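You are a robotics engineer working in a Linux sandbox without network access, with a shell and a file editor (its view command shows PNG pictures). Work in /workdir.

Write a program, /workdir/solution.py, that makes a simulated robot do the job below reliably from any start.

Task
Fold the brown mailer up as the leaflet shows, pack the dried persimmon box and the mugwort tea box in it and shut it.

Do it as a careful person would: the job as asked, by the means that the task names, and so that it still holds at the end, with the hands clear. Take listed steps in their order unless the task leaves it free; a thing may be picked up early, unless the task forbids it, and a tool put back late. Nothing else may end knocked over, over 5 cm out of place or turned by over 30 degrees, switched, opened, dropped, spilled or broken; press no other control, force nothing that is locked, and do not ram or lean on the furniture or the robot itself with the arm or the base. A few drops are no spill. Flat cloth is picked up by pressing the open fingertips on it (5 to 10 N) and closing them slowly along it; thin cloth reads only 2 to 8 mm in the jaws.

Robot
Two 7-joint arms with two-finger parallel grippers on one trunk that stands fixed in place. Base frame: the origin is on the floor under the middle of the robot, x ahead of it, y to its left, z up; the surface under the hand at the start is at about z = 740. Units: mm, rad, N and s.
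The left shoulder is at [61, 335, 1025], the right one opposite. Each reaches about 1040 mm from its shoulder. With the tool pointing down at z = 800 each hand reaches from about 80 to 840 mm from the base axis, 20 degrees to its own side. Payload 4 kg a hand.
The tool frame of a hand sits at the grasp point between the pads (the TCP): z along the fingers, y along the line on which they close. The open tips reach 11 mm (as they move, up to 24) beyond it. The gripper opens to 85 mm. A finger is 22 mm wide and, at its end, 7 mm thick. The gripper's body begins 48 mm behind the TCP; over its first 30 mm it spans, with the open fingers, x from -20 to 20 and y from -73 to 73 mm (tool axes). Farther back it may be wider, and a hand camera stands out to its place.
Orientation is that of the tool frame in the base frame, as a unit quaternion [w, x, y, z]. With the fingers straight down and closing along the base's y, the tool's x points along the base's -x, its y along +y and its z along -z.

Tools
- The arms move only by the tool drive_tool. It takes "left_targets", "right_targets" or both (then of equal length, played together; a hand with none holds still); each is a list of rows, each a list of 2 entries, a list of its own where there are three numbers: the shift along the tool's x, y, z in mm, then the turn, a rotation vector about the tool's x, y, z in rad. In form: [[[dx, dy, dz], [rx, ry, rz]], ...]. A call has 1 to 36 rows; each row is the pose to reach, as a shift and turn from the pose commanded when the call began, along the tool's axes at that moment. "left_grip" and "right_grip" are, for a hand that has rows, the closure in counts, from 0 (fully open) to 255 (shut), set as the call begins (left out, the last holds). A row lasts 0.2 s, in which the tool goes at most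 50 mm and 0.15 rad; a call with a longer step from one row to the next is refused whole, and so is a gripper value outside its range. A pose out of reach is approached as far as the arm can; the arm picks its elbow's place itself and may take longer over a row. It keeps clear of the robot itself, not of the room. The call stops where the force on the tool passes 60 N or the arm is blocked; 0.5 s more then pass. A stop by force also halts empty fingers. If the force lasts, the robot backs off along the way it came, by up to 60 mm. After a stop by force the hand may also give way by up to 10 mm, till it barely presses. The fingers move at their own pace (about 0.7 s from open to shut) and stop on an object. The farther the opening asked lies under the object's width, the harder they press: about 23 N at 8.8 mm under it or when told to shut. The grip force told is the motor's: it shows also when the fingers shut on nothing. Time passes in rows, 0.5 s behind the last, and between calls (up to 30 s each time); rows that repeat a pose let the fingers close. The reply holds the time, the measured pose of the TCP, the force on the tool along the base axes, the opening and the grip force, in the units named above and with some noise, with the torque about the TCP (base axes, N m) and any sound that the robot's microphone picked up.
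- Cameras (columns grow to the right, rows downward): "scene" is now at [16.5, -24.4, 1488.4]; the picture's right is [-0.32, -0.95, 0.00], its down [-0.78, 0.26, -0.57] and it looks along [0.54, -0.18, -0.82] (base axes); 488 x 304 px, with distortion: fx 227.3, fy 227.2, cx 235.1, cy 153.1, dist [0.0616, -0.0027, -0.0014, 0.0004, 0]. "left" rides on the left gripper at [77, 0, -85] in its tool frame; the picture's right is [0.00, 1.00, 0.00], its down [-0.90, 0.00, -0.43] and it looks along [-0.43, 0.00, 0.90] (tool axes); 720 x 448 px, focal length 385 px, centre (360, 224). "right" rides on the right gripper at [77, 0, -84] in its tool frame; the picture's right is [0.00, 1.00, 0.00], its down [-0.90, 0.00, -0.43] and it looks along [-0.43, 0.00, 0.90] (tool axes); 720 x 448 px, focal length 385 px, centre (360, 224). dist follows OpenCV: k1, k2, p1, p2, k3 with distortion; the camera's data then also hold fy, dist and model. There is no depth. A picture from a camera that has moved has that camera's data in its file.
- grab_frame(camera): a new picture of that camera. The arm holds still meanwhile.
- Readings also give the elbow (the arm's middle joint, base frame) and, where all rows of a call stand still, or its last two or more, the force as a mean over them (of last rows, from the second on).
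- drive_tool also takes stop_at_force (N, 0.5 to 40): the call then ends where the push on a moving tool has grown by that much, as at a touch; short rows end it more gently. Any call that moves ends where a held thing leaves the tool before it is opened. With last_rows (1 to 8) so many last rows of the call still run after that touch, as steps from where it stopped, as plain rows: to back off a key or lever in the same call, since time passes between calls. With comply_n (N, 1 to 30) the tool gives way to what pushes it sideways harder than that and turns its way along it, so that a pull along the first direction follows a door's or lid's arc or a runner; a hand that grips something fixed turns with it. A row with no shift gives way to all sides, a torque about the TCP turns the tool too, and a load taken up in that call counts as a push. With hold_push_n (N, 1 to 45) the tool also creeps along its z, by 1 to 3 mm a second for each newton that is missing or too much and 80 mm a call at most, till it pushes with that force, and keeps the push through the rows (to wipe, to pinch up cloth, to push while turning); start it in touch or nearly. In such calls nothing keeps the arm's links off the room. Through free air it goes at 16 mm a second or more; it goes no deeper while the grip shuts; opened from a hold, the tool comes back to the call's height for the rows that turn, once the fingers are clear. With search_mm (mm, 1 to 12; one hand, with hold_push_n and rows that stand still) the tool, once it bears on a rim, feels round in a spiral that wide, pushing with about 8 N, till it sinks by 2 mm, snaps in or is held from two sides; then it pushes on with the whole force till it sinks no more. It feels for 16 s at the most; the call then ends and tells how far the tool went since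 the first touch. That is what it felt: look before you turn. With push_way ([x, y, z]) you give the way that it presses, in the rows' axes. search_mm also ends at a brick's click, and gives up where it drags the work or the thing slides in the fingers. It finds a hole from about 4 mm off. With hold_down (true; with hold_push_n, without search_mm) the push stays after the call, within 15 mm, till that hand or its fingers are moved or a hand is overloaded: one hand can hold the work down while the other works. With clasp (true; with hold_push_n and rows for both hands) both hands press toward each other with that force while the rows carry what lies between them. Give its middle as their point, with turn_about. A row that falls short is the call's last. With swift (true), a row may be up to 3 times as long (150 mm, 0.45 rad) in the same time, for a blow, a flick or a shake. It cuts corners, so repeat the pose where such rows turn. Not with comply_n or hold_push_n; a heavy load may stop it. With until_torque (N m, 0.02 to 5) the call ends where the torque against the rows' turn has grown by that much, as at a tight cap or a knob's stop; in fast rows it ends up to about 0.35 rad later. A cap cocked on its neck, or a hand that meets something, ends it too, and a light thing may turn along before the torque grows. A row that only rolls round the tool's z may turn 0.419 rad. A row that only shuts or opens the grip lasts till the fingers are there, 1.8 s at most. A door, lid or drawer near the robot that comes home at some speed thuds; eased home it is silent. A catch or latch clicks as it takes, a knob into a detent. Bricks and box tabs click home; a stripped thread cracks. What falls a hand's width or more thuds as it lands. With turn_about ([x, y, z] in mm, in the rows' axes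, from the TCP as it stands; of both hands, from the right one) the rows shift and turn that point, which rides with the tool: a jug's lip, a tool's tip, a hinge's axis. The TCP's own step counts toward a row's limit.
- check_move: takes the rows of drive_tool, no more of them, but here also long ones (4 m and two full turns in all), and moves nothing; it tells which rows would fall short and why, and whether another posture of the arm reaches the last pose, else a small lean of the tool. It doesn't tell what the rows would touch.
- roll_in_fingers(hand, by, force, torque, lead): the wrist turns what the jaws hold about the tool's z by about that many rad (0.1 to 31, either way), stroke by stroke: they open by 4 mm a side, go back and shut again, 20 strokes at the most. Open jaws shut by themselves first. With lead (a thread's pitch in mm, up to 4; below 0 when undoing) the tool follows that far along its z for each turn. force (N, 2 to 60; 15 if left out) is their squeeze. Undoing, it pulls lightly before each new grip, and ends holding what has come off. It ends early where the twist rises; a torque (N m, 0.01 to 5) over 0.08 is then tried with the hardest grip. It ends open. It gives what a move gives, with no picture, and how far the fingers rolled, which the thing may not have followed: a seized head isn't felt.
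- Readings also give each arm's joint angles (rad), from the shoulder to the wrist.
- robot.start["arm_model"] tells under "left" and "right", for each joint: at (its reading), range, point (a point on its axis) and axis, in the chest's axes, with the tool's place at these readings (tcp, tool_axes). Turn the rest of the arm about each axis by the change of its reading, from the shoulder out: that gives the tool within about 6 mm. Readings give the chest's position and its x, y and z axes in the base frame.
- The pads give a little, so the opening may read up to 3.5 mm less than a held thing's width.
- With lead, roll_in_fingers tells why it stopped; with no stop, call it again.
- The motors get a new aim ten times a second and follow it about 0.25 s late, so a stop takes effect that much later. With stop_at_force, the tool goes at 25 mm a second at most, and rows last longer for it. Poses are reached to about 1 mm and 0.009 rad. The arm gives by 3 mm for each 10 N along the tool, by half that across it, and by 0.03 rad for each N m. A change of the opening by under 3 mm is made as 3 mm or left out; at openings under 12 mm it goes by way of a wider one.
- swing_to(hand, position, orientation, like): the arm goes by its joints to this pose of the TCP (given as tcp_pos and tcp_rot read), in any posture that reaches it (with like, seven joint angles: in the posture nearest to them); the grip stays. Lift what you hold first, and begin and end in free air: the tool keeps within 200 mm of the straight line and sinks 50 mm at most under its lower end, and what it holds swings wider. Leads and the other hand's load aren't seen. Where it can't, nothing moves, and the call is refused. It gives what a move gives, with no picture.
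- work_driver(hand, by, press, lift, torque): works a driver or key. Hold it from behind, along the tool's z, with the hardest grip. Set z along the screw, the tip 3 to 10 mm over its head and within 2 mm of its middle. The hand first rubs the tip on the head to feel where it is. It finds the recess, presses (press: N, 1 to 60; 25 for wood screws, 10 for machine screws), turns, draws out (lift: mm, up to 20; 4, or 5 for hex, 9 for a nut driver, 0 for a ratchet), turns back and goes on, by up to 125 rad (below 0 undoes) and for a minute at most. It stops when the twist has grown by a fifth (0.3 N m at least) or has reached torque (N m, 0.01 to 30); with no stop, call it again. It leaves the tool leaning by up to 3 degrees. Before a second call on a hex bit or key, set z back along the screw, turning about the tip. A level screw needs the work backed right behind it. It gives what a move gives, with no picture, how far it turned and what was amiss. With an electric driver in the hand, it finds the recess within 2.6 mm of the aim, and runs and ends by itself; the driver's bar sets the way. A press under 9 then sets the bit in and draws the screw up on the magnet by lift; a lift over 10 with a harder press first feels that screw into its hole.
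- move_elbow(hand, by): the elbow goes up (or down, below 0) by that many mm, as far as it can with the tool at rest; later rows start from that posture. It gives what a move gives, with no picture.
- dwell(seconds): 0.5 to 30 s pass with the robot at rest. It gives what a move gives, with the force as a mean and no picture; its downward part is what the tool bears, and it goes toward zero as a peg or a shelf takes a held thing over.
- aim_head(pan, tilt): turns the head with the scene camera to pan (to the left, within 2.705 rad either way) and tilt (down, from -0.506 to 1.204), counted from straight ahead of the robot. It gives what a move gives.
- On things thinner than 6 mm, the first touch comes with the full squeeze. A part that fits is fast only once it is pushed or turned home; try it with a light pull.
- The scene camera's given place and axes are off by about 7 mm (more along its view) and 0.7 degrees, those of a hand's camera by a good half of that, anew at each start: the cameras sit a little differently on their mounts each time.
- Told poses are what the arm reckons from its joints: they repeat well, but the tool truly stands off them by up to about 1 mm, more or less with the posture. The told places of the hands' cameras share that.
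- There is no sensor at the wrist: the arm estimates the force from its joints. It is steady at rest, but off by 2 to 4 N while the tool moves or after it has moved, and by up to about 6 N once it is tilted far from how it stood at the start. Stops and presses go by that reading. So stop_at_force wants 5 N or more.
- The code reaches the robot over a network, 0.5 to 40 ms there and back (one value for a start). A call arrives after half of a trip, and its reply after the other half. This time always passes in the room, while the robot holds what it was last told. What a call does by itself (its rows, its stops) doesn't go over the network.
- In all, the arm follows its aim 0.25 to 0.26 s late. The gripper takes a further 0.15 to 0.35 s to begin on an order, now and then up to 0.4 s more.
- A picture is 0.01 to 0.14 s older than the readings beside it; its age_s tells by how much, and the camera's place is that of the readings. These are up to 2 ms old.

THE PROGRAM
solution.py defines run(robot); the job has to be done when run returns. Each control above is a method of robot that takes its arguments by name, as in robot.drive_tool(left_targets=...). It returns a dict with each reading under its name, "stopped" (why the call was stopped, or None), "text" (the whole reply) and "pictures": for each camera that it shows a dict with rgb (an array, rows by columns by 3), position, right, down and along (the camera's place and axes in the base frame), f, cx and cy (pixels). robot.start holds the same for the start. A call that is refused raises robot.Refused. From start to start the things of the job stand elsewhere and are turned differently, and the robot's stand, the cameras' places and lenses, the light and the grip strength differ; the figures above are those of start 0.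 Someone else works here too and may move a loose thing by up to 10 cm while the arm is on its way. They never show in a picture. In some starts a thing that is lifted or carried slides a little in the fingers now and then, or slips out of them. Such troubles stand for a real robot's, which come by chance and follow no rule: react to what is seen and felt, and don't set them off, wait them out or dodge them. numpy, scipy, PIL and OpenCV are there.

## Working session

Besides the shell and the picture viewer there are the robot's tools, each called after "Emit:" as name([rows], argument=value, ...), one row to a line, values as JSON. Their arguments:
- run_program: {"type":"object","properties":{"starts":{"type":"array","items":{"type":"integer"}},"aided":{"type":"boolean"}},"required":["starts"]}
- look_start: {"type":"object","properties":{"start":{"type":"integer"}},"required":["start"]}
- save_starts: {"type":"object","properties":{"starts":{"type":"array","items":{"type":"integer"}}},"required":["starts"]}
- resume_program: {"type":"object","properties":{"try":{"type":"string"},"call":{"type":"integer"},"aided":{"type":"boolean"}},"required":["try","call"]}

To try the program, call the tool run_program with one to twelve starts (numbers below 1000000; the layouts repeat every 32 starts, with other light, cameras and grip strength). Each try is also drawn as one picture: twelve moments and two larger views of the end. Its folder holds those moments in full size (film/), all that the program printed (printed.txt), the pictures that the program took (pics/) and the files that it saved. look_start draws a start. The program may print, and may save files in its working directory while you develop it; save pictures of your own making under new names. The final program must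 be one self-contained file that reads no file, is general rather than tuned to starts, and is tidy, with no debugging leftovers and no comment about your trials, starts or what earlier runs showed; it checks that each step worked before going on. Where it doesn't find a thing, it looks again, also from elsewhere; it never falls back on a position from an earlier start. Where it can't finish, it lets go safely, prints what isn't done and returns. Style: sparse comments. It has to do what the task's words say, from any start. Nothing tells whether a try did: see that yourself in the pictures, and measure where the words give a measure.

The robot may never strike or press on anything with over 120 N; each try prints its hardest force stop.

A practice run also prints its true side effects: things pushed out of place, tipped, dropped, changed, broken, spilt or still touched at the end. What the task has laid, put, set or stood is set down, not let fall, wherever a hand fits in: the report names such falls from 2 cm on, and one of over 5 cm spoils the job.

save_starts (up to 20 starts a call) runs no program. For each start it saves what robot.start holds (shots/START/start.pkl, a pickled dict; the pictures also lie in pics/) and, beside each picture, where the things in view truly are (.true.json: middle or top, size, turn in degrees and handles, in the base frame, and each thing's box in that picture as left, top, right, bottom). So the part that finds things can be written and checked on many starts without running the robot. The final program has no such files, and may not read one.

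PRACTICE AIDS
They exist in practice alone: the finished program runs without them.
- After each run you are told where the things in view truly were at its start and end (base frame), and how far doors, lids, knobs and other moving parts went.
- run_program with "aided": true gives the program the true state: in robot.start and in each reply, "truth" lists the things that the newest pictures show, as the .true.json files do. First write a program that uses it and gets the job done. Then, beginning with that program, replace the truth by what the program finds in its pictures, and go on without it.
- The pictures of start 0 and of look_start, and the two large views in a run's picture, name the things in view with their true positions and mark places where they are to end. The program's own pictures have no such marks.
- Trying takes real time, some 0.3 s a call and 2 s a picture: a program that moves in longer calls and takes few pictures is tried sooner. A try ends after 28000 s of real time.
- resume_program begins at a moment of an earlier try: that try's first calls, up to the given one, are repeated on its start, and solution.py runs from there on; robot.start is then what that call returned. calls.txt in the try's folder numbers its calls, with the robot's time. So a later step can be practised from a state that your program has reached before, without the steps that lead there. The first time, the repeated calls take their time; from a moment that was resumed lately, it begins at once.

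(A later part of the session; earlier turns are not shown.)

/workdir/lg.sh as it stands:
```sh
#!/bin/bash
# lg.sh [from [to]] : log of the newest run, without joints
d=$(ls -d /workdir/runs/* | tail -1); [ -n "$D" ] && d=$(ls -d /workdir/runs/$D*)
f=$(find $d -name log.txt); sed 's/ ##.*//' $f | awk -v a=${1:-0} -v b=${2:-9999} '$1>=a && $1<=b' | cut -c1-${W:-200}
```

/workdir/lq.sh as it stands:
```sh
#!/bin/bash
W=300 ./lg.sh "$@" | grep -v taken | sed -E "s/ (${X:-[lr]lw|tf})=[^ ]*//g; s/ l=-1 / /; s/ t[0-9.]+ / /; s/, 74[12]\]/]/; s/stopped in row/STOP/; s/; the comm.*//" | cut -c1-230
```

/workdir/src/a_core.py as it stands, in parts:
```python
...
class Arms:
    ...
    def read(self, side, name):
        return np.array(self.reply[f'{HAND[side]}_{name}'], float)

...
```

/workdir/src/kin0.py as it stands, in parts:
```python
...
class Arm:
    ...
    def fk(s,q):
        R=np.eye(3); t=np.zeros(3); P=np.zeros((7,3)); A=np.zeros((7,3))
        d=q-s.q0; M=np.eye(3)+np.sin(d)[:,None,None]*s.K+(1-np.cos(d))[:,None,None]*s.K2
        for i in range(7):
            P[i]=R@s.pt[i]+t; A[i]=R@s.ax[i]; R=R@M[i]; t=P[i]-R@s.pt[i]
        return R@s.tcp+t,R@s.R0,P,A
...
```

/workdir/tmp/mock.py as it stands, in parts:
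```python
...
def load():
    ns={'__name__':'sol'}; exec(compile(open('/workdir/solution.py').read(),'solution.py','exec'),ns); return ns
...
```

Emit:
resume_program(try="049_start12", call=167, aided=true)

```text
start 12: the program ran to its end; ended at 539 s after 80 calls; force stops 0; side effects: parcel lid is still touched; parcel flap is still touched; picture: runs/051_start12/film.png
truly, at the start (base frame, mm): brown mailer middle [559.0, -45.0, 741.0], turned -124.0 degrees; dried persimmon box middle [678.0, 280.0, 750.0], turned -89.0 degrees; brown mailer inside top [563.0, -47.0, 743.0], turned -124.0 degrees; mugwort tea box middle [679.0, -375.0, 749.0], turned -91.0 degrees; brown mailer left front ear middle [552.0, 105.0, 741.0], turned to -0.0 degrees (shut 90.0, open 0.0); brown mailer left outer wall middle [631.0, 63.0, 741.0], turned to -0.0 degrees (shut 90.0, open 0.0); brown mailer left wall top middle [651.0, 92.0, 741.0], turned to 0.0 degrees (shut 90.0, open 0.0); brown mailer front wall middle [484.0, 5.0, 741.0], turned to 0.0 degrees (shut 90.0, open 0.0); brown mailer left inner wall middle [670.0, 121.0, 741.0], turned to 0.0 degrees (shut 90.0, open 0.0); brown mailer right wall top middle [468.0, -182.0, 741.0], turned to -0.0 degrees (shut 90.0, open 0.0); brown mailer right inner wall middle [449.0, -211.0, 741.0], turned to 0.0 degrees (shut 90.0, open 0.0); brown mailer right outer wall middle [487.0, -153.0, 741.0], turned to -0.0 degrees (shut 90.0, open 0.0); brown mailer right back ear middle [567.0, -195.0, 741.0], turned to 0.0 degrees (shut 90.0, open 0.0); brown mailer right front ear middle [418.0, -97.0, 741.0], turned to -0.0 degrees (shut 90.0, open 0.0); brown mailer left back ear middle [701.0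, 6.0, 741.0], turned to 0.0 degrees (shut 90.0, open 0.0); brown mailer right lid wing middle [648.0, -237.0, 741.0], turned to 0.0 degrees (shut 90.0, open 0.0)
truly, at the end (base frame, mm): brown mailer middle [517.0, -1.0, 741.0], turned -87.0 degrees; dried persimmon box middle [517.0, 10.0, 753.0], turned -87.0 degrees; brown mailer inside top [521.0, -1.0, 743.0], turned -87.0 degrees; mugwort tea box middle [708.0, -339.0, 749.0], turned -93.0 degrees; brown mailer tuck flap middle [512.0, -1.0, 888.0], turned to 118.7 degrees (shut 90.0, open 0.0); brown mailer lid middle [552.0, 1.0, 857.0], turned to 21.9 degrees (shut 90.0, open 0.0); brown mailer left lid wing middle [526.0, 85.0, 849.0], turned to 95.4 degrees (shut 90.0, open 0.0); brown mailer right lid wing middle [534.0, -85.0, 849.0], turned to 95.2 degrees (shut 90.0, open 0.0); brown mailer left wall top middle [512.0, 94.0, 804.0], turned to 91.5 degrees (shut 90.0, open 0.0); brown mailer back wall middle [575.0, 2.0, 773.0], turned to 91.2 degrees (shut 90.0, open 0.0); brown mailer left inner wall middle [512.0, 91.0, 773.0], turned to 87.9 degrees (shut 90.0, open 0.0); brown mailer front wall middle [458.0, -4.0, 773.0], turned to 89.7 degrees (shut 90.0, open 0.0); brown mailer left outer wall middle [512.0, 98.0, 773.0], turned to 89.6 degrees (shut 90.0, open 0.0); brown mailer right wall top middle [521.0, -96.0, 804.0], turned to 92.4 degrees (shut 90.0, open 0.0); brown mailer left front ear middle [479.0, 93.0, 772.0], turned to 89.5 degrees (shut 90.0, open 0.0); brown mailer right inner wall middle [521.0, -92.0, 773.0], turned to 86.9 degrees (shut 90.0, open 0.0)
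truly, parts that move: brown mailer left front ear turns from 90 (shut) to 0 (open) degrees: -0 at the start, -0 to 89.6 on the way, 89.5 at the end; brown mailer left outer wall turns from 90 (shut) to 0 (open) degrees: -0 at the start, -0 to 89.8 on the way, 89.6 at the end; brown mailer left wall top turns from 90 (shut) to 0 (open) degrees: 0 at the start, 0 to 93.1 on the way, 91.5 at the end; brown mailer front wall turns from 90 (shut) to 0 (open) degrees: 0 at the start, 0 to 89.7 on the way, 89.7 at the end; brown mailer left inner wall turns from 90 (shut) to 0 (open) degrees: 0 at the start, 0 to 87.9 on the way, 87.9 at the end; brown mailer right wall top turns from 90 (shut) to 0 (open) degrees: -0 at the start, -0 to 95.1 on the way, 92.4 at the end; brown mailer right inner wall turns from 90 (shut) to 0 (open) degrees: 0 at the start, 0 to 87 on the way, 86.9 at the end; brown mailer right outer wall turns from 90 (shut) to 0 (open) degrees: -0 at the start, -0 to 89.9 on the way, 89.6 at the end
a pose is out of reach
```

```bash
cd /workdir; D=051_start12 X='[lr][bf]e|[lr]iw|[lr]ow|[lr]wt' ./lq.sh 168 260
```

```text
168 let_go:277 R[0.3 -88.4 100.4] F[0 -1 -1] o0/29 l=-8 rlw=2 M[517, -2] 3 0 
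169 look:257 R[-30.2 -205.0 195.7] F[0 0 -4] o0/29 bw=89 fw=89 l=-8 rlw=2 M[517, -2] 3 0 
171 steady:492 R[-40.8 -94.3 92.5] F[1 0 -3] o32/0 fw=89 l=-8 M[517, -2] 3 0 
172 steady:493 R[-27.3 -94.7 52.5] F[0 -1 -2] o32/0 fw=89 l=-8 M[517, -2] 3 0 
173 steady:494 R[-26.6 -94.6 51.9] F[0 -1 -1] o10/37 fw=89 l=-8 M[517, -1] 3 0 
174 look:257 L[-30.3 206.1 195.0] F[2 -1 0] o0/29 bw=89 fw=89 l=-8 rlw=2 M[517, -1] 3 0 
176 finish:615 L[172.5 265.0 180.3] F[0 1 0] o76/0 bw=89 fw=89 l=-8 rlw=2 M[517, -1] 3 0 
178 pack:509 L[173.1 274.9 45.2] F[0 0 0] o76/0 bw=89 fw=89 l=-8 rlw=2 M[517, -1] 3 0 
179 pack:510 L[173.2 274.5 15.5] F[0 0 1] o76/0 bw=89 fw=89 l=-8 rlw=2 M[517, -1] 3 0 
180 pack:511 L[173.2 274.6 10.0] F[0 0 0] o55/37 bw=89 fw=89 l=-8 rlw=2 M[517, -1] 3 0 
181 pack:512 L[173.2 274.5 25.1] F[1 0 -3] o55/37 bw=89 fw=89 l=-8 rlw=2 M[517, -1] 3 0 
182 pack:513 L[1.4 10.3 26.8] F[0 0 0] o55/37 bw=89 fw=89 l=-10 rlw=2 M[517, -1] 2 0 
183 pack:515 L[1.8 10.3 13.4] F[-2 1 6] o55/37 bw=88 fw=89 l=-9 rlw=2 M[518, -2] 2 0 
184 pack:516 L[1.2 10.9 13.7] F[-1 1 -1] o58/0 bw=86 fw=87 l=-9 rlw=2 M[518, -2] 2 0 
185 pack:517 L[-9.8 25.7 105.7] F[0 -1 0] o59/0 bw=89 fw=89 l=-8 M[518, -1] 3 0 
186 look:257 L[-30.5 205.1 195.3] F[2 -2 0] o0/24 bw=89 fw=89 l=-8 rlw=2 M[517, -1] 3 0 
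188 steady:492 L[-40.5 94.4 91.7] F[0 -1 0] o32/0 fw=89 rlw=2 M[517, -1] 3 0 
189 steady:493 L[-27.1 95.2 52.4] F[2 -4 3] o32/0 fw=89 M[517, -1] 3 0 
190 steady:494 L[-26.7 94.8 51.8] F[2 -3 2] o10/37 fw=89 rlw=2 M[517, -1] 3 0 
191 release:498 R[-27.0 -95.7 52.5] F[2 1 -1] o32/0 fw=89 rlw=2 M[517, -1] 3 0 
192 release:499 R[-45.5 -135.8 141.2] F[0 0 -2] o32/0 bw=89 fw=89 rlw=2 M[517, -1] 3 0 
193 look:257 R[-30.4 -205.0 195.4] F[0 0 -3] o0/29 bw=89 fw=89 l=-8 rlw=2 M[517, -1] 3 0 
195 finish:615 R[145.1 -371.2 179.9] F[0 0 0] o76/0 bw=89 fw=89 l=-8 M[517, -1] 3 0 
197 pack:509 R[143.8 -381.7 46.6] F[2 0 0] o76/0 bw=89 fw=90 l=-8 M[517, -1] 3 0 
198 pack:510 R[145.4 -381.3 15.9] F[0 0 5] o77/2 bw=89 fw=90 l=-8 M[517, -1] 3 0 
199 pack:511 R[145.7 -381.1 9.4] F[-1 0 10] o19/29 bw=89 fw=90 l=-8 M[517, -1] 3 0 
200 pack:512 R[143.6 -381.6 17.1] F[1 -2 -1] o0/28 bw=89 fw=90 l=-8 M[517, -1] 3 0 
201 pack:513 R[1.7 -10.4 40.0] F[0 0 0] o0/28 bw=90 fw=90 l=-8 M[517, -1] 3 0 
202 pack:515 R[1.7 -10.4 23.7] F[-1 -1 0] o0/28 bw=90 fw=90 l=-8 M[517, -1] 3 0 
203 pack:516 R[1.7 -10.1 27.8] F[-2 -1 0] o54/0 bw=89 fw=90 l=-9 M[518, -1] 3 0 
204 pack:517 R[-10.4 -25.8 101.1] F[0 0 0] o54/0 bw=89 fw=90 l=-9 rlw=2 M[517, -1] 3 0 
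205 look:257 R[-30.5 -205.4 194.9] F[0 -1 -3] o0/30 bw=89 fw=90 l=-9 rlw=2 M[517, -1] 3 0 
207 fold_tuck:526 R[68.7 -145.4 212.2] F[2 -1 -4] o76/0 bw=89 fw=90 l=-9 rlw=2 M[517, -1] 3 0 
208 fold_tuck:527 R[68.3 -66.9 211.5] F[1 -1 -5] o76/0 bw=89 fw=90 l=-9 rlw=2 M[517, -1] 3 0 
209 fold_tuck:528 R[58.5 -57.3 212.6] F[3 -1 -3] o3/32 bw=91 fw=90 rlw=2 M[517, -1] 3 0 
210 fold_tuck:529 R[35.7 -56.8 155.5] F[0 0 -4] o3/32 fw=90 rlw=-28 tf=135 M[519, -1] 3 0 
211 fold_tuck:530 L[-25.8 94.3 51.9] F[2 -3 0] o10/37 R[35.9 -56.7 155.8] F[1 0 -4] o3/32 fw=90 rlw=-28 tf=135 M[518, -1] 3 0 
212 fold_tuck:531 R[26.4 -57.1 185.1] F[3 0 -4] o3/31 bw=91 fw=90 rlw=-4 tf=80 M[517, -1] 3 0 
213 fold_tuck:532 R[26.4 -57.6 185.2] F[2 0 -4] o30/0 bw=91 fw=90 l=-5 rlw=-4 tf=80 M[517, -1] 3 0 
214 fold_tuck:533 R[26.0 -166.7 184.6] F[2 0 -5] o30/0 bw=91 fw=90 l=-5 rlw=-4 tf=80 M[517, -1] 3 0 
215 fold_wing:546 R[117.0 -174.2 133.0] F[2 -1 -4] o50/0 bw=91 fw=90 l=-5 rlw=-4 M[517, -1] 3 0 
216 fold_wing:547 R[117.5 -132.7 133.4] F[3 -2 -4] o50/0 bw=91 fw=90 l=-5 rlw=-4 M[517, -1] 3 0 
217 fold_wing:548 R[57.2 -58.7 132.9] F[1 -4 -4] o50/0 fw=90 l=-6 rlw=131 tf=80 M[518, -1] 3 0 
218 fold_wing:549 R[55.5 -50.6 133.1] F[3 -2 -3] o12/2 fw=90 l=-2 rlw=167 tf=80 M[517, -1] 3 0 
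219 fold_wing:550 L[-26.2 94.7 51.7] F[1 -1 1] o10/37 R[55.5 -50.6 133.2] F[3 -2 -3] o11/1 fw=90 l=-2 rlw=167 tf=80 M[517, -1] 3 0 
220 fold_wing:551 R[50.2 -55.2 132.4] F[3 -2 -3] o50/0 fw=90 l=-5 rlw=130 tf=80 M[518, -1] 3 0 
221 fold_wing:552 R[46.5 -136.0 132.4] F[2 -1 -4] o50/0 fw=90 rlw=96 M[517, -1] 3 0 
222 look:257 R[-30.2 -204.6 195.4] F[0 0 -2] o0/30 bw=91 fw=90 l=-6 rlw=96 tf=80 M[517, -1] 3 0 
224 steady:492 R[-40.5 -95.1 92.9] F[1 -1 -2] o32/0 fw=90 rlw=95 M[517, -1] 3 0 
225 steady:493 R[-27.3 -95.3 52.6] F[0 0 -3] o32/0 fw=90 rlw=95 M[517, -1] 3 0 
226 steady:494 R[-26.8 -95.3 52.0] F[0 -1 -3] o10/37 fw=90 rlw=95 M[517, -1] 3 0 
227 release:498 L[-26.7 94.8 52.5] F[1 -2 0] o32/0 fw=90 rlw=95 M[517, -1] 3 0 
228 release:499 L[-46.2 134.8 140.2] F[1 -1 1] o32/0 bw=91 fw=90 rlw=95 M[517, -1] 3 0 
229 look:257 L[-30.4 204.8 194.5] F[2 0 -1] o0/30 bw=91 fw=90 l=-6 rlw=95 tf=80 M[517, -1] 3 0 
231 fold_wing:546 L[117.2 176.3 133.1] F[2 -1 -2] o50/0 bw=91 fw=90 l=-6 rlw=95 M[517, -1] 3 0 
232 fold_wing:547 L[116.9 133.8 132.7] F[2 1 -2] o50/0 bw=91 fw=90 l=-6 rlw=95 M[517, -1] 3 0 
233 fold_wing:548 L[57.7 59.0 133.1] F[2 1 -1] o50/0 fw=90 llw=130 l=-6 rlw=95 tf=80 M[518, -2] 3 0 
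234 fold_wing:549 L[55.4 50.9 133.4] F[2 0 -2] o10/2 fw=90 llw=169 l=-2 rlw=95 tf=80 M[517, -1] 3 0 
235 fold_wing:550 L[55.4 50.4 133.4] F[3 0 -3] o10/2 R[-26.9 -95.7 52.0] F[0 -2 -2] o10/36 fw=90 llw=169 l=-2 rlw=95 tf=80 M[517, -1] 3 0 
236 fold_wing:551 L[50.2 54.7 132.8] F[4 -1 -3] o50/0 fw=90 llw=131 l=-5 rlw=95 tf=80 M[517, -1] 3 0 
237 fold_wing:552 L[47.0 135.6 132.8] F[1 -3 -2] o50/0 fw=90 llw=97 rlw=95 M[517, -1] 3 0 
238 look:257 L[-30.4 205.0 195.3] F[1 0 0] o0/28 bw=91 fw=90 llw=97 l=-6 rlw=95 tf=80 M[517, -1] 3 0 
240 shut_lid:566 L[49.7 22.0 225.4] F[0 1 1] o60/0 bw=91 fw=90 llw=97 l=-6 rlw=95 tf=80 M[517, -1] 3 0 
241 shut_lid:568 L[58.4 22.6 195.1] F[1 0 0] o60/0 bw=91 fw=90 llw=97 l=-6 rlw=95 tf=79 M[517, -1] 3 0 
242 shut_lid:569 L[59.9 21.8 162.1] F[-2 0 4] o61/1 bw=90 fw=90 llw=95 l=-6 rlw=95 tf=118 M[517, -1] 3 0 
243 shut_lid:570 L[42.0 22.1 160.1] F[2 1 0] o32/2 bw=91 fw=90 llw=95 rlw=95 tf=122 M[517, -1] 3 0 
244 shut_lid:571 L[8.1 21.7 144.8] F[3 1 5] o32/3 bw=91 fw=90 llw=95 l=21 rlw=95 tf=119 M[517, -1] 3 0 
245 shut_lid:572 R[-27.7 -95.3 52.8] F[1 -1 -3] o32/0 bw=91 fw=90 llw=95 l=21 rlw=95 tf=118 M[517, -1] 3 0 
246 shut_lid:573 R[-76.3 -190.0 140.3] F[0 1 -2] o32/0 bw=91 fw=90 llw=95 l=22 rlw=95 tf=119 M[517, -1] 3 0 
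247 shut_lid:574 R[-24.2 -199.0 147.6] F[1 -1 -2] o0/30 bw=91 fw=90 llw=95 l=22 rlw=95 tf=119 M[517, -1] 3 0 right hand out of reach, approached as far as the arm can: row 29 (row 29: joint 6, 7 at its end (1 is at the shoulder); 
```

View /workdir/runs/051_start12/film.png

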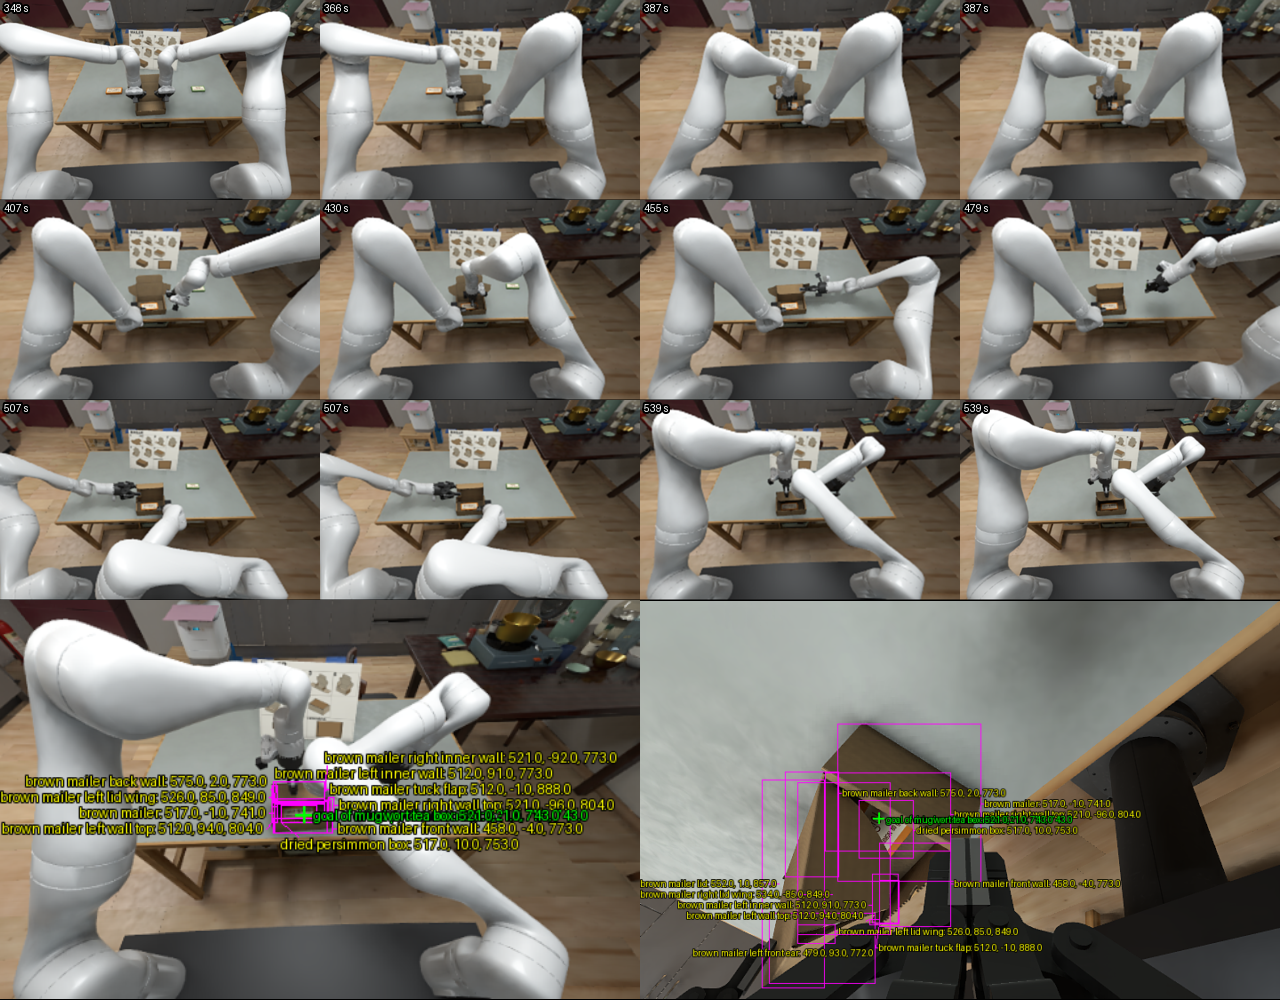

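```bash
cd /workdir; awk '{n=$1; f=$2; sub(/.*## /,""); print n, f, $0}' runs/051_start12/log.txt | grep -v None | sed -E 's/([0-9]\.[0-9]{2})[0-9]/\1/g' | awk 'NR<8 || /steady|release|look|shut_lid/'; cat tmp/mock.py; python3 - <<'E'
import pickle
s=pickle.load(open('/workdir/shots/12/start.pkl','rb'))
for j in s['arm_model']['right']['joints'] if 'joints' in s['arm_model']['right'] else [s['arm_model']['right']]: print(j)
E
```

```text
168 let_go:277 [-0.04, 0.96, -1.05, 1.51, 0.87, 1.19, 1.93][0.06, 0.81, -0.76, 1.48, 0.61, 1.09, 2.23]
169 look:257 [-0.04, 0.96, -1.05, 1.51, 0.87, 1.19, 1.93][-0.36, 0.30, -0.40, 1.98, -0.51, 0.67, 0.35]
171 steady:492 [-0.04, 0.96, -1.05, 1.51, 0.87, 1.19, 1.93][0.73, 0.55, -0.14, 2.33, 2.03, 0.64, 0.40]
172 steady:493 [-0.04, 0.96, -1.05, 1.51, 0.87, 1.19, 1.93][0.67, 0.69, -0.17, 2.31, 2.18, 0.72, 0.26]
173 steady:494 [-0.04, 0.96, -1.05, 1.51, 0.87, 1.19, 1.93][0.67, 0.69, -0.17, 2.32, 2.18, 0.72, 0.26]
174 look:257 [-0.63, 0.30, -0.77, 2.06, -0.33, 0.55, 0.07][0.67, 0.69, -0.17, 2.32, 2.18, 0.72, 0.26]
176 finish:615 [0.10, 0.84, 0.02, 0.92, -0.01, 1.37, -1.67][0.67, 0.69, -0.17, 2.32, 2.18, 0.72, 0.26]
186 look:257 [-0.54, 0.27, -0.64, 2.06, -0.43, 0.56, 0.17][0.66, 0.69, -0.17, 2.32, 2.19, 0.72, 0.26]
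188 steady:492 [0.68, 0.59, -0.30, 2.28, 1.82, 0.77, 0.48][0.67, 0.69, -0.17, 2.32, 2.19, 0.72, 0.26]
189 steady:493 [0.66, 0.72, -0.3, 2.27, 1.97, 0.82, 0.34][0.67, 0.69, -0.17, 2.32, 2.19, 0.72, 0.26]
190 steady:494 [0.66, 0.71, -0.3, 2.27, 1.97, 0.82, 0.34][0.67, 0.69, -0.17, 2.32, 2.19, 0.72, 0.26]
191 release:498 [0.66, 0.71, -0.3, 2.27, 1.97, 0.82, 0.34][0.67, 0.69, -0.17, 2.32, 2.19, 0.72, 0.26]
192 release:499 [0.66, 0.71, -0.3, 2.27, 1.97, 0.82, 0.34][-0.01, 0.39, -0.63, 2.06, 0.71, 0.49, 1.69]
193 look:257 [0.66, 0.71, -0.3, 2.27, 1.97, 0.82, 0.34][-0.39, 0.31, -0.42, 1.97, -0.50, 0.67, 0.35]
205 look:257 [0.66, 0.72, -0.3, 2.27, 1.97, 0.82, 0.34][-0.26, 0.29, -0.26, 1.98, -0.57, 0.70, 0.41]
222 look:257 [0.66, 0.71, -0.3, 2.27, 1.97, 0.82, 0.34][-0.19, 0.29, -0.18, 1.97, -0.61, 0.72, 0.46]
224 steady:492 [0.66, 0.72, -0.3, 2.27, 1.97, 0.82, 0.34][1.65, 0.91, 1.25, 2.36, 0.92, -0.43, 1.34]
225 steady:493 [0.66, 0.72, -0.3, 2.27, 1.97, 0.82, 0.34][1.58, 1.07, 1.21, 2.35, 0.80, -0.55, 1.36]
226 steady:494 [0.66, 0.72, -0.3, 2.27, 1.97, 0.82, 0.34][1.58, 1.07, 1.21, 2.35, 0.80, -0.55, 1.36]
227 release:498 [0.66, 0.72, -0.3, 2.27, 1.97, 0.82, 0.34][1.58, 1.07, 1.21, 2.35, 0.80, -0.55, 1.36]
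228 release:499 [-0.01, 0.41, -0.73, 2.07, 0.84, 0.57, 1.40][1.58, 1.07, 1.21, 2.35, 0.80, -0.56, 1.36]
229 look:257 [-0.50, 0.26, -0.59, 2.07, -0.45, 0.57, 0.19][1.58, 1.07, 1.21, 2.35, 0.80, -0.56, 1.36]
238 look:257 [-0.49, 0.26, -0.58, 2.07, -0.45, 0.57, 0.19][1.58, 1.07, 1.21, 2.35, 0.80, -0.55, 1.36]
240 shut_lid:566 [0.55, 0.73, 0.02, 0.98, -0.01, 1.43, -2.15][1.58, 1.07, 1.21, 2.35, 0.80, -0.55, 1.36]
241 shut_lid:568 [0.54, 0.76, 0.02, 1.01, -0.02, 1.36, -2.14][1.58, 1.07, 1.21, 2.35, 0.80, -0.55, 1.36]
242 shut_lid:569 [0.54, 0.79, 0.02, 1.06, -0.02, 1.28, -2.13][1.58, 1.07, 1.21, 2.35, 0.80, -0.55, 1.36]
243 shut_lid:570 [0.56, 0.74, 0.03, 1.14, -0.01, 1.24, -2.15][1.58, 1.07, 1.21, 2.35, 0.80, -0.56, 1.36]
244 shut_lid:571 [0.58, 0.69, 0.0, 1.30, 0.0, 1.13, -2.20][1.59, 1.07, 1.21, 2.35, 0.80, -0.56, 1.36]
245 shut_lid:572 [0.58, 0.69, 0.0, 1.30, 0.0, 1.14, -2.20][1.58, 1.07, 1.21, 2.35, 0.80, -0.56, 1.36]
246 shut_lid:573 [0.58, 0.69, -0.00, 1.30, 0.0, 1.14, -2.20][1.40, 0.71, 1.61, 2.25, 1.94, -0.92, 0.56]
247 shut_lid:574 [0.58, 0.69, -0.00, 1.30, 0.0, 1.14, -2.20][0.79, 1.24, 1.82, 1.82, 1.72, -2.04, -3.06]
import sys,os,pickle,numpy as np,json
np.set_printoptions(precision=2,suppress=True,linewidth=150)
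G={}; exec(open('/workdir/src/core0.py').read(),G); exec(open('/workdir/src/kin0.py').read(),G)
class Mock:
    class Refused(Exception): pass
    def __init__(s,n):
        s.start=pickle.load(open(f'/workdir/shots/{n}/start.pkl','rb')); s.start['truth']=json.load(open(f'/workdir/shots/{n}/pics/000_scene.true.json'))
        s.A={h:G['Arm'](G['ARM_MODEL'][h]) for h in('left','right')}
        s.q={h:np.array(s.start[h+'_joint angles']) for h in s.A}; s.n=0; s.t=0
        s.c={h:(np.array(s.start[h+'_tcp_pos']),G['q2R'](s.start['%s_tcp_rot'%h])) for h in s.A}; s.o={h:85. for h in s.A}; s.hook=None
    def reply(s):
        d=dict(s.start,truth=s.start.get('truth')); d['text']=''; d['stopped']=None; d['time']=round(s.t,1); s.n+=1
        for h in s.A: d[h+'_tcp_pos']=s.c[h][0].tolist(); d[h+'_tcp_rot']=G['R2q'](s.c[h][1]); d[h+'_joint angles']=s.q[h].tolist(); d[h+'_opening']=s.o[h]
        return d
    def where(s):
        fr=sys._getframe(2)
        while fr.f_code.co_name in('move','go','grip','wait','call','press','let_go'): fr=fr.f_back
        return f'{fr.f_code.co_name}:{fr.f_lineno}'
    def drive_tool(s,**k):
        n=max(len(k.get(h+'_targets',[])) for h in s.A); s.t+=0.5+0.2*n; base=dict(s.c); worst={h:(9,0) for h in s.A}
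        for h in s.A:
            if h+'_grip' in k: s.o[h]=85*(1-k[h+'_grip']/255)
        for i in range(n):
            for h in s.A:
                if h+'_targets' not in k: continue
                d,w=k[h+'_targets'][i]; p0,R0=base[h]; new=(p0+R0@d,R0@G['rv'](w))
                assert np.linalg.norm(new[0]-s.c[h][0])<50 and np.linalg.norm(G['lg'](new[1].T@s.c[h][1]))<0.15,s.where()
                s.c[h]=new; s.q[h],e=s.A[h].ik(*s.c[h],s.q[h],24,0.15); m=s.A[h].margin(s.q[h])
                worst[h]=min(worst[h],(m.min() if e<1 else -1,int(m.argmin())+1))
            if s.hook: s.hook(s,s.where())
        for h in s.A:
            if worst[h][0]<0.12: print('!!!',s.n+1,s.where(),h,'margin %.2f joint %d'%worst[h],s.c[h][0],s.q[h])
        return s.reply()
    def swing_to(s,hand,position,orientation,like):
        s.c[hand]=(np.array(position),G['q2R'](orientation)); s.q[hand],e=s.A[hand].ik(*s.c[hand],like,80,0.15); print('swing',hand,s.q[hand],round(e,1)); s.t+=3; return s.reply()
    def grab_frame(s,camera): return dict(s.reply(),pictures=s.start['pictures'])
    def dwell(s,seconds): s.t+=seconds; return s.reply()
    def __getattr__(s,n): return lambda **k:s.reply()
def load():
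    ns={'__name__':'sol'}; exec(compile(open('/workdir/solution.py').read(),'solution.py','exec'),ns); return ns
if __name__=='__main__':
    os.makedirs('/tmp/mk',exist_ok=True); os.chdir('/tmp/mk'); ns=load(); m=Mock(int(sys.argv[1])); tf=ns['true_frame']; ns['true_frame']=lambda o:tf(o) if m.n<10 else m.box(); J=ns['Job']; I=J.__init__
    def init(j,r): I(j,r); m.box=lambda:j.box
    J.__init__=init
    ns['run'](m); print('calls',m.n,'time',round(m.t))
{'at': [-0.28135, 0.51889, -0.93061, 1.35909, 0.40945, 1.46625, 2.51432], 'range': [[-3.05433, 3.05433], [-2.19911, 2.19911], [-3.05433, 3.05433], [0.03491, 2.53073], [-3.05433, 3.05433], [-2.04204, 2.04204], [-3.05433, 3.05433]], 'point': [[60.0, -330.0, -128.4], [58.5, -335.2, 0.0], [157.0, -370.3, 182.7], [254.0, -394.3, 367.9], [418.6, -267.8, 348.1], [503.7, -205.8, 336.7], [503.1, -205.7, 169.3]], 'axis': [[0.0, 0.0, 1.0], [0.2776, 0.9607, 0.0], [-0.4765, 0.1377, -0.8684], [-0.5032, 0.7672, 0.3977], [-0.805, -0.5836, 0.1072], [-0.5868, 0.8098, 0.0021], [0.0035, 0.0, 1.0]], 'slides': [False, False, False, False, False, False, False], 'tcp': [502.6, -205.7, 27.2], 'tool_axes': [[-1.0, 0.0002, 0.0035], [0.0002, 1.0, 0.0], [-0.0035, 0.0, -1.0]]}
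```

```bash
cd /workdir; cat src/kin0.py | cut -c1-260 | head -60; cat tmp/jj.py; python3 tmp/jj.py 049_start3 049_start5 049_start25 049_start12 | head -60
```

```text
ARM_MODEL={'left': {'at': [0.2248, 0.6154, -0.47962, 1.15262, 0.2721, 1.43449, 2.47627], 'range': [[-3.05433, 3.05433], [-2.19911, 2.19911], [-3.05433, 3.05433], [0.03491, 2.53073], [-3.05433, 3.05433], [-2.04204, 2.04204], [-3.05433, 3.05433]], 'point': [[60.
class Arm:
    def __init__(s,m,chest=(0,0,1024.7)):
        s.q0=np.array(m['at']); s.lim=np.array(m['range']); s.pt=np.array(m['point'])+chest
        s.ax=np.array([unit(a) for a in m['axis']]); s.tcp=np.array(m['tcp'])+chest
        s.R0=Rot.from_matrix(np.array(m['tool_axes']).T).as_matrix()
        s.K=np.array([[[0,-a[2],a[1]],[a[2],0,-a[0]],[-a[1],a[0],0]] for a in s.ax]); s.K2=s.K@s.K
    def fk(s,q):
        R=np.eye(3); t=np.zeros(3); P=np.zeros((7,3)); A=np.zeros((7,3))
        d=q-s.q0; M=np.eye(3)+np.sin(d)[:,None,None]*s.K+(1-np.cos(d))[:,None,None]*s.K2
        for i in range(7):
            P[i]=R@s.pt[i]+t; A[i]=R@s.ax[i]; R=R@M[i]; t=P[i]-R@s.pt[i]
        return R@s.tcp+t,R@s.R0,P,A
    def ik(s,p,R,q,iters=60,ease=0.0):
        q=np.array(q,float); mid=s.lim.mean(1); half=(s.lim[:,1]-s.lim[:,0])/2
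        for k in range(iters):
            pp,RR,P,A=s.fk(q); e=np.r_[(p-pp)/300,lg(R@RR.T)]
            if np.linalg.norm(e)<1e-4 and (not ease or k>iters-20): break
            J=np.vstack([np.cross(A,pp-P).T/300,A.T]); Ji=J.T@np.linalg.inv(J@J.T+1e-4*np.eye(6))
            dq=Ji@e
            if ease and k<iters-20: dq-=ease*(np.eye(7)-Ji@J)@(((q-mid)/half)**5)
            q=np.clip(q+dq*min(1,0.4/np.abs(dq).max()),s.lim[:,0],s.lim[:,1])
        return q,np.linalg.norm(e)*300
    def margin(s,q): return np.minimum(q-s.lim[:,0],s.lim[:,1]-q)
    def best(s,p,R,seed):
        out=[]
        for j7 in(-2,0,2):
            q=np.array(seed,float); q[6]=j7
            q,e=s.ik(p,R,q,60,0.3); out.append((e>1,-min(s.margin(q).min(),0.5)+0.05*np.abs(q-seed)[:6].sum(),q))
        out.sort(key=lambda o:o[:2]); return out[0][2],not out[0][0]
SEED={'left':V(-0.28,0.6,-0.5,1.4,0.2,1.3,0),'right':V(-0.16,0.6,-0.5,1.4,0.2,1.3,0)}
import sys,re,json
for d in sys.argv[1:]:
    print(d); last=[None,None]
    for l in open(f'/workdir/runs/{d}/log.txt'):
        q=re.findall(r'\[[^\]]*\]',l.split('##')[1])
        if len(q)<2: continue
        for i in (0,1):
            v=json.loads(q[i])
            if v!=last[i] and (v[5]<0.35 or abs(v[6])>2.85 or abs(v[4])>2.2 or v[5]>1.95 or v[1]>1.9) and (last[i] is None or max(abs(a-b) for a,b in zip(v,last[i]))>0.15): print('  ',*l.split()[:2],'LR'[i],v)
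            last[i]=v
049_start3
   75 fold_ears:380 L [-0.445, 1.267, -0.925, 1.831, -0.405, 0.246, 0.403]
049_start5
   75 fold_ears:380 L [-0.604, 1.264, -0.944, 2.014, -0.394, 0.192, 0.482]
   222 fold_wing:537 L [-0.134, 1.705, -0.538, 0.051, -0.778, 2.023, -1.295]
049_start25
   81 fold_ears:380 L [-0.682, 1.234, -0.906, 2.009, -0.386, 0.288, 0.527]
049_start12
   81 fold_ears:380 L [-0.604, 1.262, -0.942, 2.002, -0.361, 0.211, 0.454]
```

```bash
cd /workdir; cat > tmp/fore.py <<'E'
import numpy as np
np.set_printoptions(precision=2,suppress=True,linewidth=150)
G={}; exec(open('/workdir/src/core0.py').read(),G); exec(open('/workdir/src/kin0.py').read(),G)
A={h:G['Arm'](G['ARM_MODEL'][h]) for h in('left','right')}
def fore(h,q):
    p,R,P,Ax=A[h].fk(np.array(q)); d=P[5]-P[3]; d/=np.linalg.norm(d); s=1 if h=='left' else -1
    return 'forearm tilt %.0f lean %.0f'%(np.degrees(np.arctan2(-s*d[1],-d[2])),np.degrees(np.arcsin(d[0]))),'elbow',P[3].round(),'wrist',P[5].round()
if __name__=='__main__':
    for h,q in (('right',[-0.36,0.30,-0.40,1.98,-0.51,0.67,0.35]),('right',[-0.19,0.29,-0.18,1.97,-0.61,0.72,0.46]),('right',[-0.01,0.39,-0.63,2.06,0.71,0.49,1.69]),('right',[0.73,0.55,-0.14,2.33,2.03,0.64,0.40]),('right',[0.67,0.69,-0.17,2.31,2.18,0.72,0.26]),('right',[1.65,0.91,1.25,2.36,0.92,-0.43,1.34]),('left',[-0.63,0.30,-0.77,2.06,-0.33,0.55,0.07]),('left',[-0.01,0.41,-0.73,2.07,0.84,0.57,1.40]),('left',[0.66,0.72,-0.3,2.27,1.97,0.82,0.34]),('left',[-0.604,1.262,-0.942,2.002,-0.361,0.211,0.454])):
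        print(h,q,*fore(h,q))
E
python3 tmp/fore.py; grep -E "raise_back|raise_front|press:|fold_ears" runs/049_start12/log.txt | awk '{n=$1; f=$2; sub(/.*## /,""); print n, f, $0}' | sed -E 's/([0-9]\.[0-9]{2})[0-9]/\1/g' | head -50
```

```text
right [-0.36, 0.3, -0.4, 1.98, -0.51, 0.67, 0.35] forearm tilt 10 lean 50 elbow [ 172. -378. 1427.] wrist [ 414. -343. 1230.]
right [-0.19, 0.29, -0.18, 1.97, -0.61, 0.72, 0.46] forearm tilt 4 lean 51 elbow [ 176. -358. 1428.] wrist [ 420. -345. 1230.]
right [-0.01, 0.39, -0.63, 2.06, 0.71, 0.49, 1.69] forearm tilt 37 lean 28 elbow [ 216. -338. 1415.] wrist [ 366. -171. 1195.]
right [0.73, 0.55, -0.14, 2.33, 2.03, 0.64, 0.4] forearm tilt 15 lean 6 elbow [ 227. -188. 1384.] wrist [ 260. -107. 1082.]
right [0.67, 0.69, -0.17, 2.31, 2.18, 0.72, 0.26] forearm tilt 11 lean 1 elbow [ 273. -168. 1350.] wrist [ 276. -107. 1042.]
right [1.65, 0.91, 1.25, 2.36, 0.92, -0.43, 1.34] forearm tilt -30 lean 44 elbow [  43.    6. 1278.] wrist [ 261. -107. 1081.]
left [-0.63, 0.3, -0.77, 2.06, -0.33, 0.55, 0.07] forearm tilt 21 lean 47 elbow [ 153.  407. 1428.] wrist [ 384.  331. 1229.]
left [-0.01, 0.41, -0.73, 2.07, 0.84, 0.57, 1.4] forearm tilt 41 lean 24 elbow [ 224.  339. 1412.] wrist [ 350.  151. 1194.]
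left [0.66, 0.72, -0.3, 2.27, 1.97, 0.82, 0.34] forearm tilt 16 lean -3 elbow [ 282.  165. 1342.] wrist [ 264.   81. 1040.]
left [-0.604, 1.262, -0.942, 2.002, -0.361, 0.211, 0.454] forearm tilt 50 lean 13 elbow [ 384.  563. 1158.] wrist [455. 327. 963.]
27 raise_back:313 [0.20, 1.00, -0.64, 1.26, 1.01, 0.86, 1.65][0.30, 0.90, 0.04, 1.19, 0.02, 0.86, -0.3]
28 press:273 [0.20, 1.06, -0.62, 1.28, 1.08, 0.81, 1.59][0.30, 0.90, 0.04, 1.19, 0.02, 0.86, -0.3]
29 press:274 [0.21, 1.07, -0.60, 1.28, 1.09, 0.78, 1.57][0.30, 0.90, 0.04, 1.19, 0.02, 0.86, -0.3]
35 raise_back:327 [0.82, 0.78, -0.31, 2.12, 1.81, 0.88, 0.43][-0.36, 1.32, -0.55, 0.97, -0.49, 1.13, 0.42]
36 press:273 [0.83, 0.86, -0.30, 2.12, 1.89, 0.90, 0.34][-0.36, 1.32, -0.55, 0.97, -0.49, 1.13, 0.42]
37 press:274 [0.84, 0.90, -0.30, 2.12, 1.92, 0.93, 0.29][-0.36, 1.32, -0.55, 0.97, -0.49, 1.13, 0.42]
38 raise_back:331 [0.84, 0.90, -0.30, 2.12, 1.92, 0.93, 0.29][-0.32, 1.35, -0.55, 0.98, -0.50, 1.07, 0.43]
39 raise_back:332 [0.84, 0.90, -0.30, 2.12, 1.92, 0.93, 0.29][-0.32, 1.35, -0.55, 0.98, -0.50, 1.07, 0.43]
40 raise_back:334 [0.84, 0.89, -0.30, 2.12, 1.92, 0.93, 0.29][-0.86, 1.65, -1.18, 1.58, -0.04, 0.96, 2.37]
41 raise_back:335 [0.84, 0.89, -0.30, 2.12, 1.92, 0.93, 0.29][-0.86, 1.65, -1.18, 1.58, -0.04, 0.96, 2.37]
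42 raise_back:336 [0.84, 0.90, -0.30, 2.11, 1.92, 0.93, 0.29][-0.79, 1.62, -1.12, 1.46, -0.34, 0.89, 1.92]
43 raise_back:337 [0.84, 0.90, -0.30, 2.11, 1.92, 0.93, 0.29][-0.79, 1.63, -1.12, 1.46, -0.34, 0.90, 1.92]
44 raise_back:338 [0.84, 0.90, -0.30, 2.11, 1.92, 0.93, 0.29][-0.89, 1.61, -1.09, 1.39, -0.31, 1.06, 1.89]
46 raise_back:341 [-0.33, 1.11, -1.15, 1.7, 0.88, 0.75, 1.94][-0.89, 1.61, -1.09, 1.39, -0.31, 1.06, 1.89]
47 press:273 [-0.31, 1.15, -1.09, 1.71, 0.93, 0.68, 1.92][-0.89, 1.61, -1.09, 1.39, -0.31, 1.06, 1.89]
48 press:274 [-0.31, 1.16, -1.07, 1.72, 0.95, 0.64, 1.91][-0.89, 1.61, -1.09, 1.39, -0.31, 1.06, 1.89]
51 raise_front:359 [-0.31, 1.16, -1.07, 1.72, 0.95, 0.64, 1.91][1.01, 0.85, -0.31, 2.29, 1.83, 0.92, 0.11]
52 raise_front:360 [-0.31, 1.16, -1.07, 1.72, 0.95, 0.64, 1.91][0.96, 0.98, -0.27, 2.24, 1.98, 0.93, 0.04]
53 raise_front:361 [-0.30, 1.16, -1.06, 1.72, 0.96, 0.63, 1.91][0.81, 0.78, -0.22, 2.15, 1.89, 0.74, 0.39]
54 raise_front:362 [-0.30, 1.16, -1.07, 1.72, 0.96, 0.63, 1.91][0.81, 0.78, -0.22, 2.15, 1.89, 0.74, 0.39]
55 raise_front:363 [-0.30, 1.16, -1.07, 1.72, 0.96, 0.63, 1.91][0.95, 0.69, -0.29, 2.26, 1.71, 0.82, 0.35]
58 fold_ears:369 [-0.30, 1.16, -1.07, 1.72, 0.96, 0.63, 1.91][-0.73, 0.92, -0.58, 1.94, -0.61, 0.83, 0.85]
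59 fold_ears:378 [-0.30, 1.16, -1.07, 1.72, 0.96, 0.63, 1.91][-0.70, 1.06, -0.57, 1.95, -0.62, 0.69, 0.93]
60 fold_ears:379 [-0.30, 1.16, -1.07, 1.72, 0.96, 0.63, 1.91][-0.65, 1.07, -0.62, 1.98, -0.67, 0.61, 0.92]
61 fold_ears:380 [-0.30, 1.16, -1.07, 1.72, 0.96, 0.63, 1.91][-0.46, 1.12, -0.68, 1.88, -0.74, 0.51, 0.83]
62 fold_ears:381 [-0.30, 1.16, -1.07, 1.72, 0.96, 0.63, 1.91][-0.46, 1.12, -0.68, 1.88, -0.74, 0.51, 0.83]
63 fold_ears:382 [-0.30, 1.16, -1.07, 1.72, 0.96, 0.63, 1.91][-0.62, 1.08, -0.55, 1.77, -0.59, 0.79, 0.82]
64 fold_ears:378 [-0.30, 1.16, -1.06, 1.72, 0.96, 0.63, 1.91][-0.44, 1.19, -0.48, 1.31, -0.54, 1.03, 0.61]
65 fold_ears:379 [-0.30, 1.16, -1.07, 1.72, 0.96, 0.63, 1.91][-0.40, 1.18, -0.50, 1.35, -0.57, 0.97, 0.60]
66 fold_ears:380 [-0.30, 1.16, -1.06, 1.72, 0.96, 0.63, 1.91][-0.34, 1.14, -0.58, 1.57, -0.66, 0.72, 0.65]
67 fold_ears:381 [-0.30, 1.16, -1.06, 1.72, 0.96, 0.63, 1.91][-0.34, 1.15, -0.58, 1.57, -0.66, 0.72, 0.65]
68 fold_ears:382 [-0.30, 1.16, -1.06, 1.72, 0.96, 0.63, 1.91][-0.53, 1.13, -0.52, 1.54, -0.56, 0.91, 0.71]
74 press:273 [-0.76, 0.83, -1.34, 1.82, 0.53, 0.91, 1.71][0.38, 0.79, 0.01, 1.67, -0.44, 0.63, -1.53]
75 press:274 [-0.76, 0.83, -1.34, 1.82, 0.53, 0.91, 1.71][0.38, 0.80, 0.01, 1.68, -0.45, 0.61, -1.52]
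78 fold_ears:369 [-0.97, 1.06, -0.93, 2.11, -0.30, 0.51, 0.50][0.38, 0.80, 0.01, 1.68, -0.45, 0.61, -1.52]
79 fold_ears:378 [-0.90, 1.21, -0.87, 2.10, -0.26, 0.37, 0.56][0.38, 0.80, 0.01, 1.68, -0.45, 0.61, -1.52]
80 fold_ears:379 [-0.83, 1.23, -0.90, 2.13, -0.29, 0.28, 0.54][0.38, 0.80, 0.01, 1.68, -0.45, 0.61, -1.52]
81 fold_ears:380 [-0.60, 1.26, -0.94, 2.00, -0.36, 0.21, 0.45][0.38, 0.80, 0.01, 1.68, -0.45, 0.61, -1.52]
82 fold_ears:381 [-0.60, 1.26, -0.94, 2.0, -0.36, 0.21, 0.45][0.38, 0.80, 0.01, 1.68, -0.45, 0.61, -1.52]
83 fold_ears:382 [-0.82, 1.21, -0.86, 1.93, -0.27, 0.49, 0.51][0.38, 0.80, 0.01, 1.68, -0.45, 0.61, -1.52]
84 fold_ears:378 [-0.65, 1.25, -0.79, 1.50, -0.26, 0.77, 0.41][0.38, 0.80, 0.01, 1.68, -0.45, 0.61, -1.52]
85 fold_ears:379 [-0.61, 1.24, -0.80, 1.52, -0.28, 0.71, 0.39][0.38, 0.80, 0.01, 1.68, -0.45, 0.60, -1.52]
86 fold_ears:380 [-0.50, 1.24, -0.86, 1.70, -0.34, 0.45, 0.38][0.38, 0.80, 0.01, 1.68, -0.45, 0.60, -1.52]
87 fold_ears:381 [-0.50, 1.24, -0.86, 1.70, -0.34, 0.45, 0.38][0.38, 0.80, 0.01, 1.68, -0.45, 0.60, -1.52]
88 fold_ears:382 [-0.73, 1.22, -0.82, 1.72, -0.28, 0.63, 0.47][0.38, 0.80, 0.01, 1.68, -0.45, 0.60, -1.52]
```

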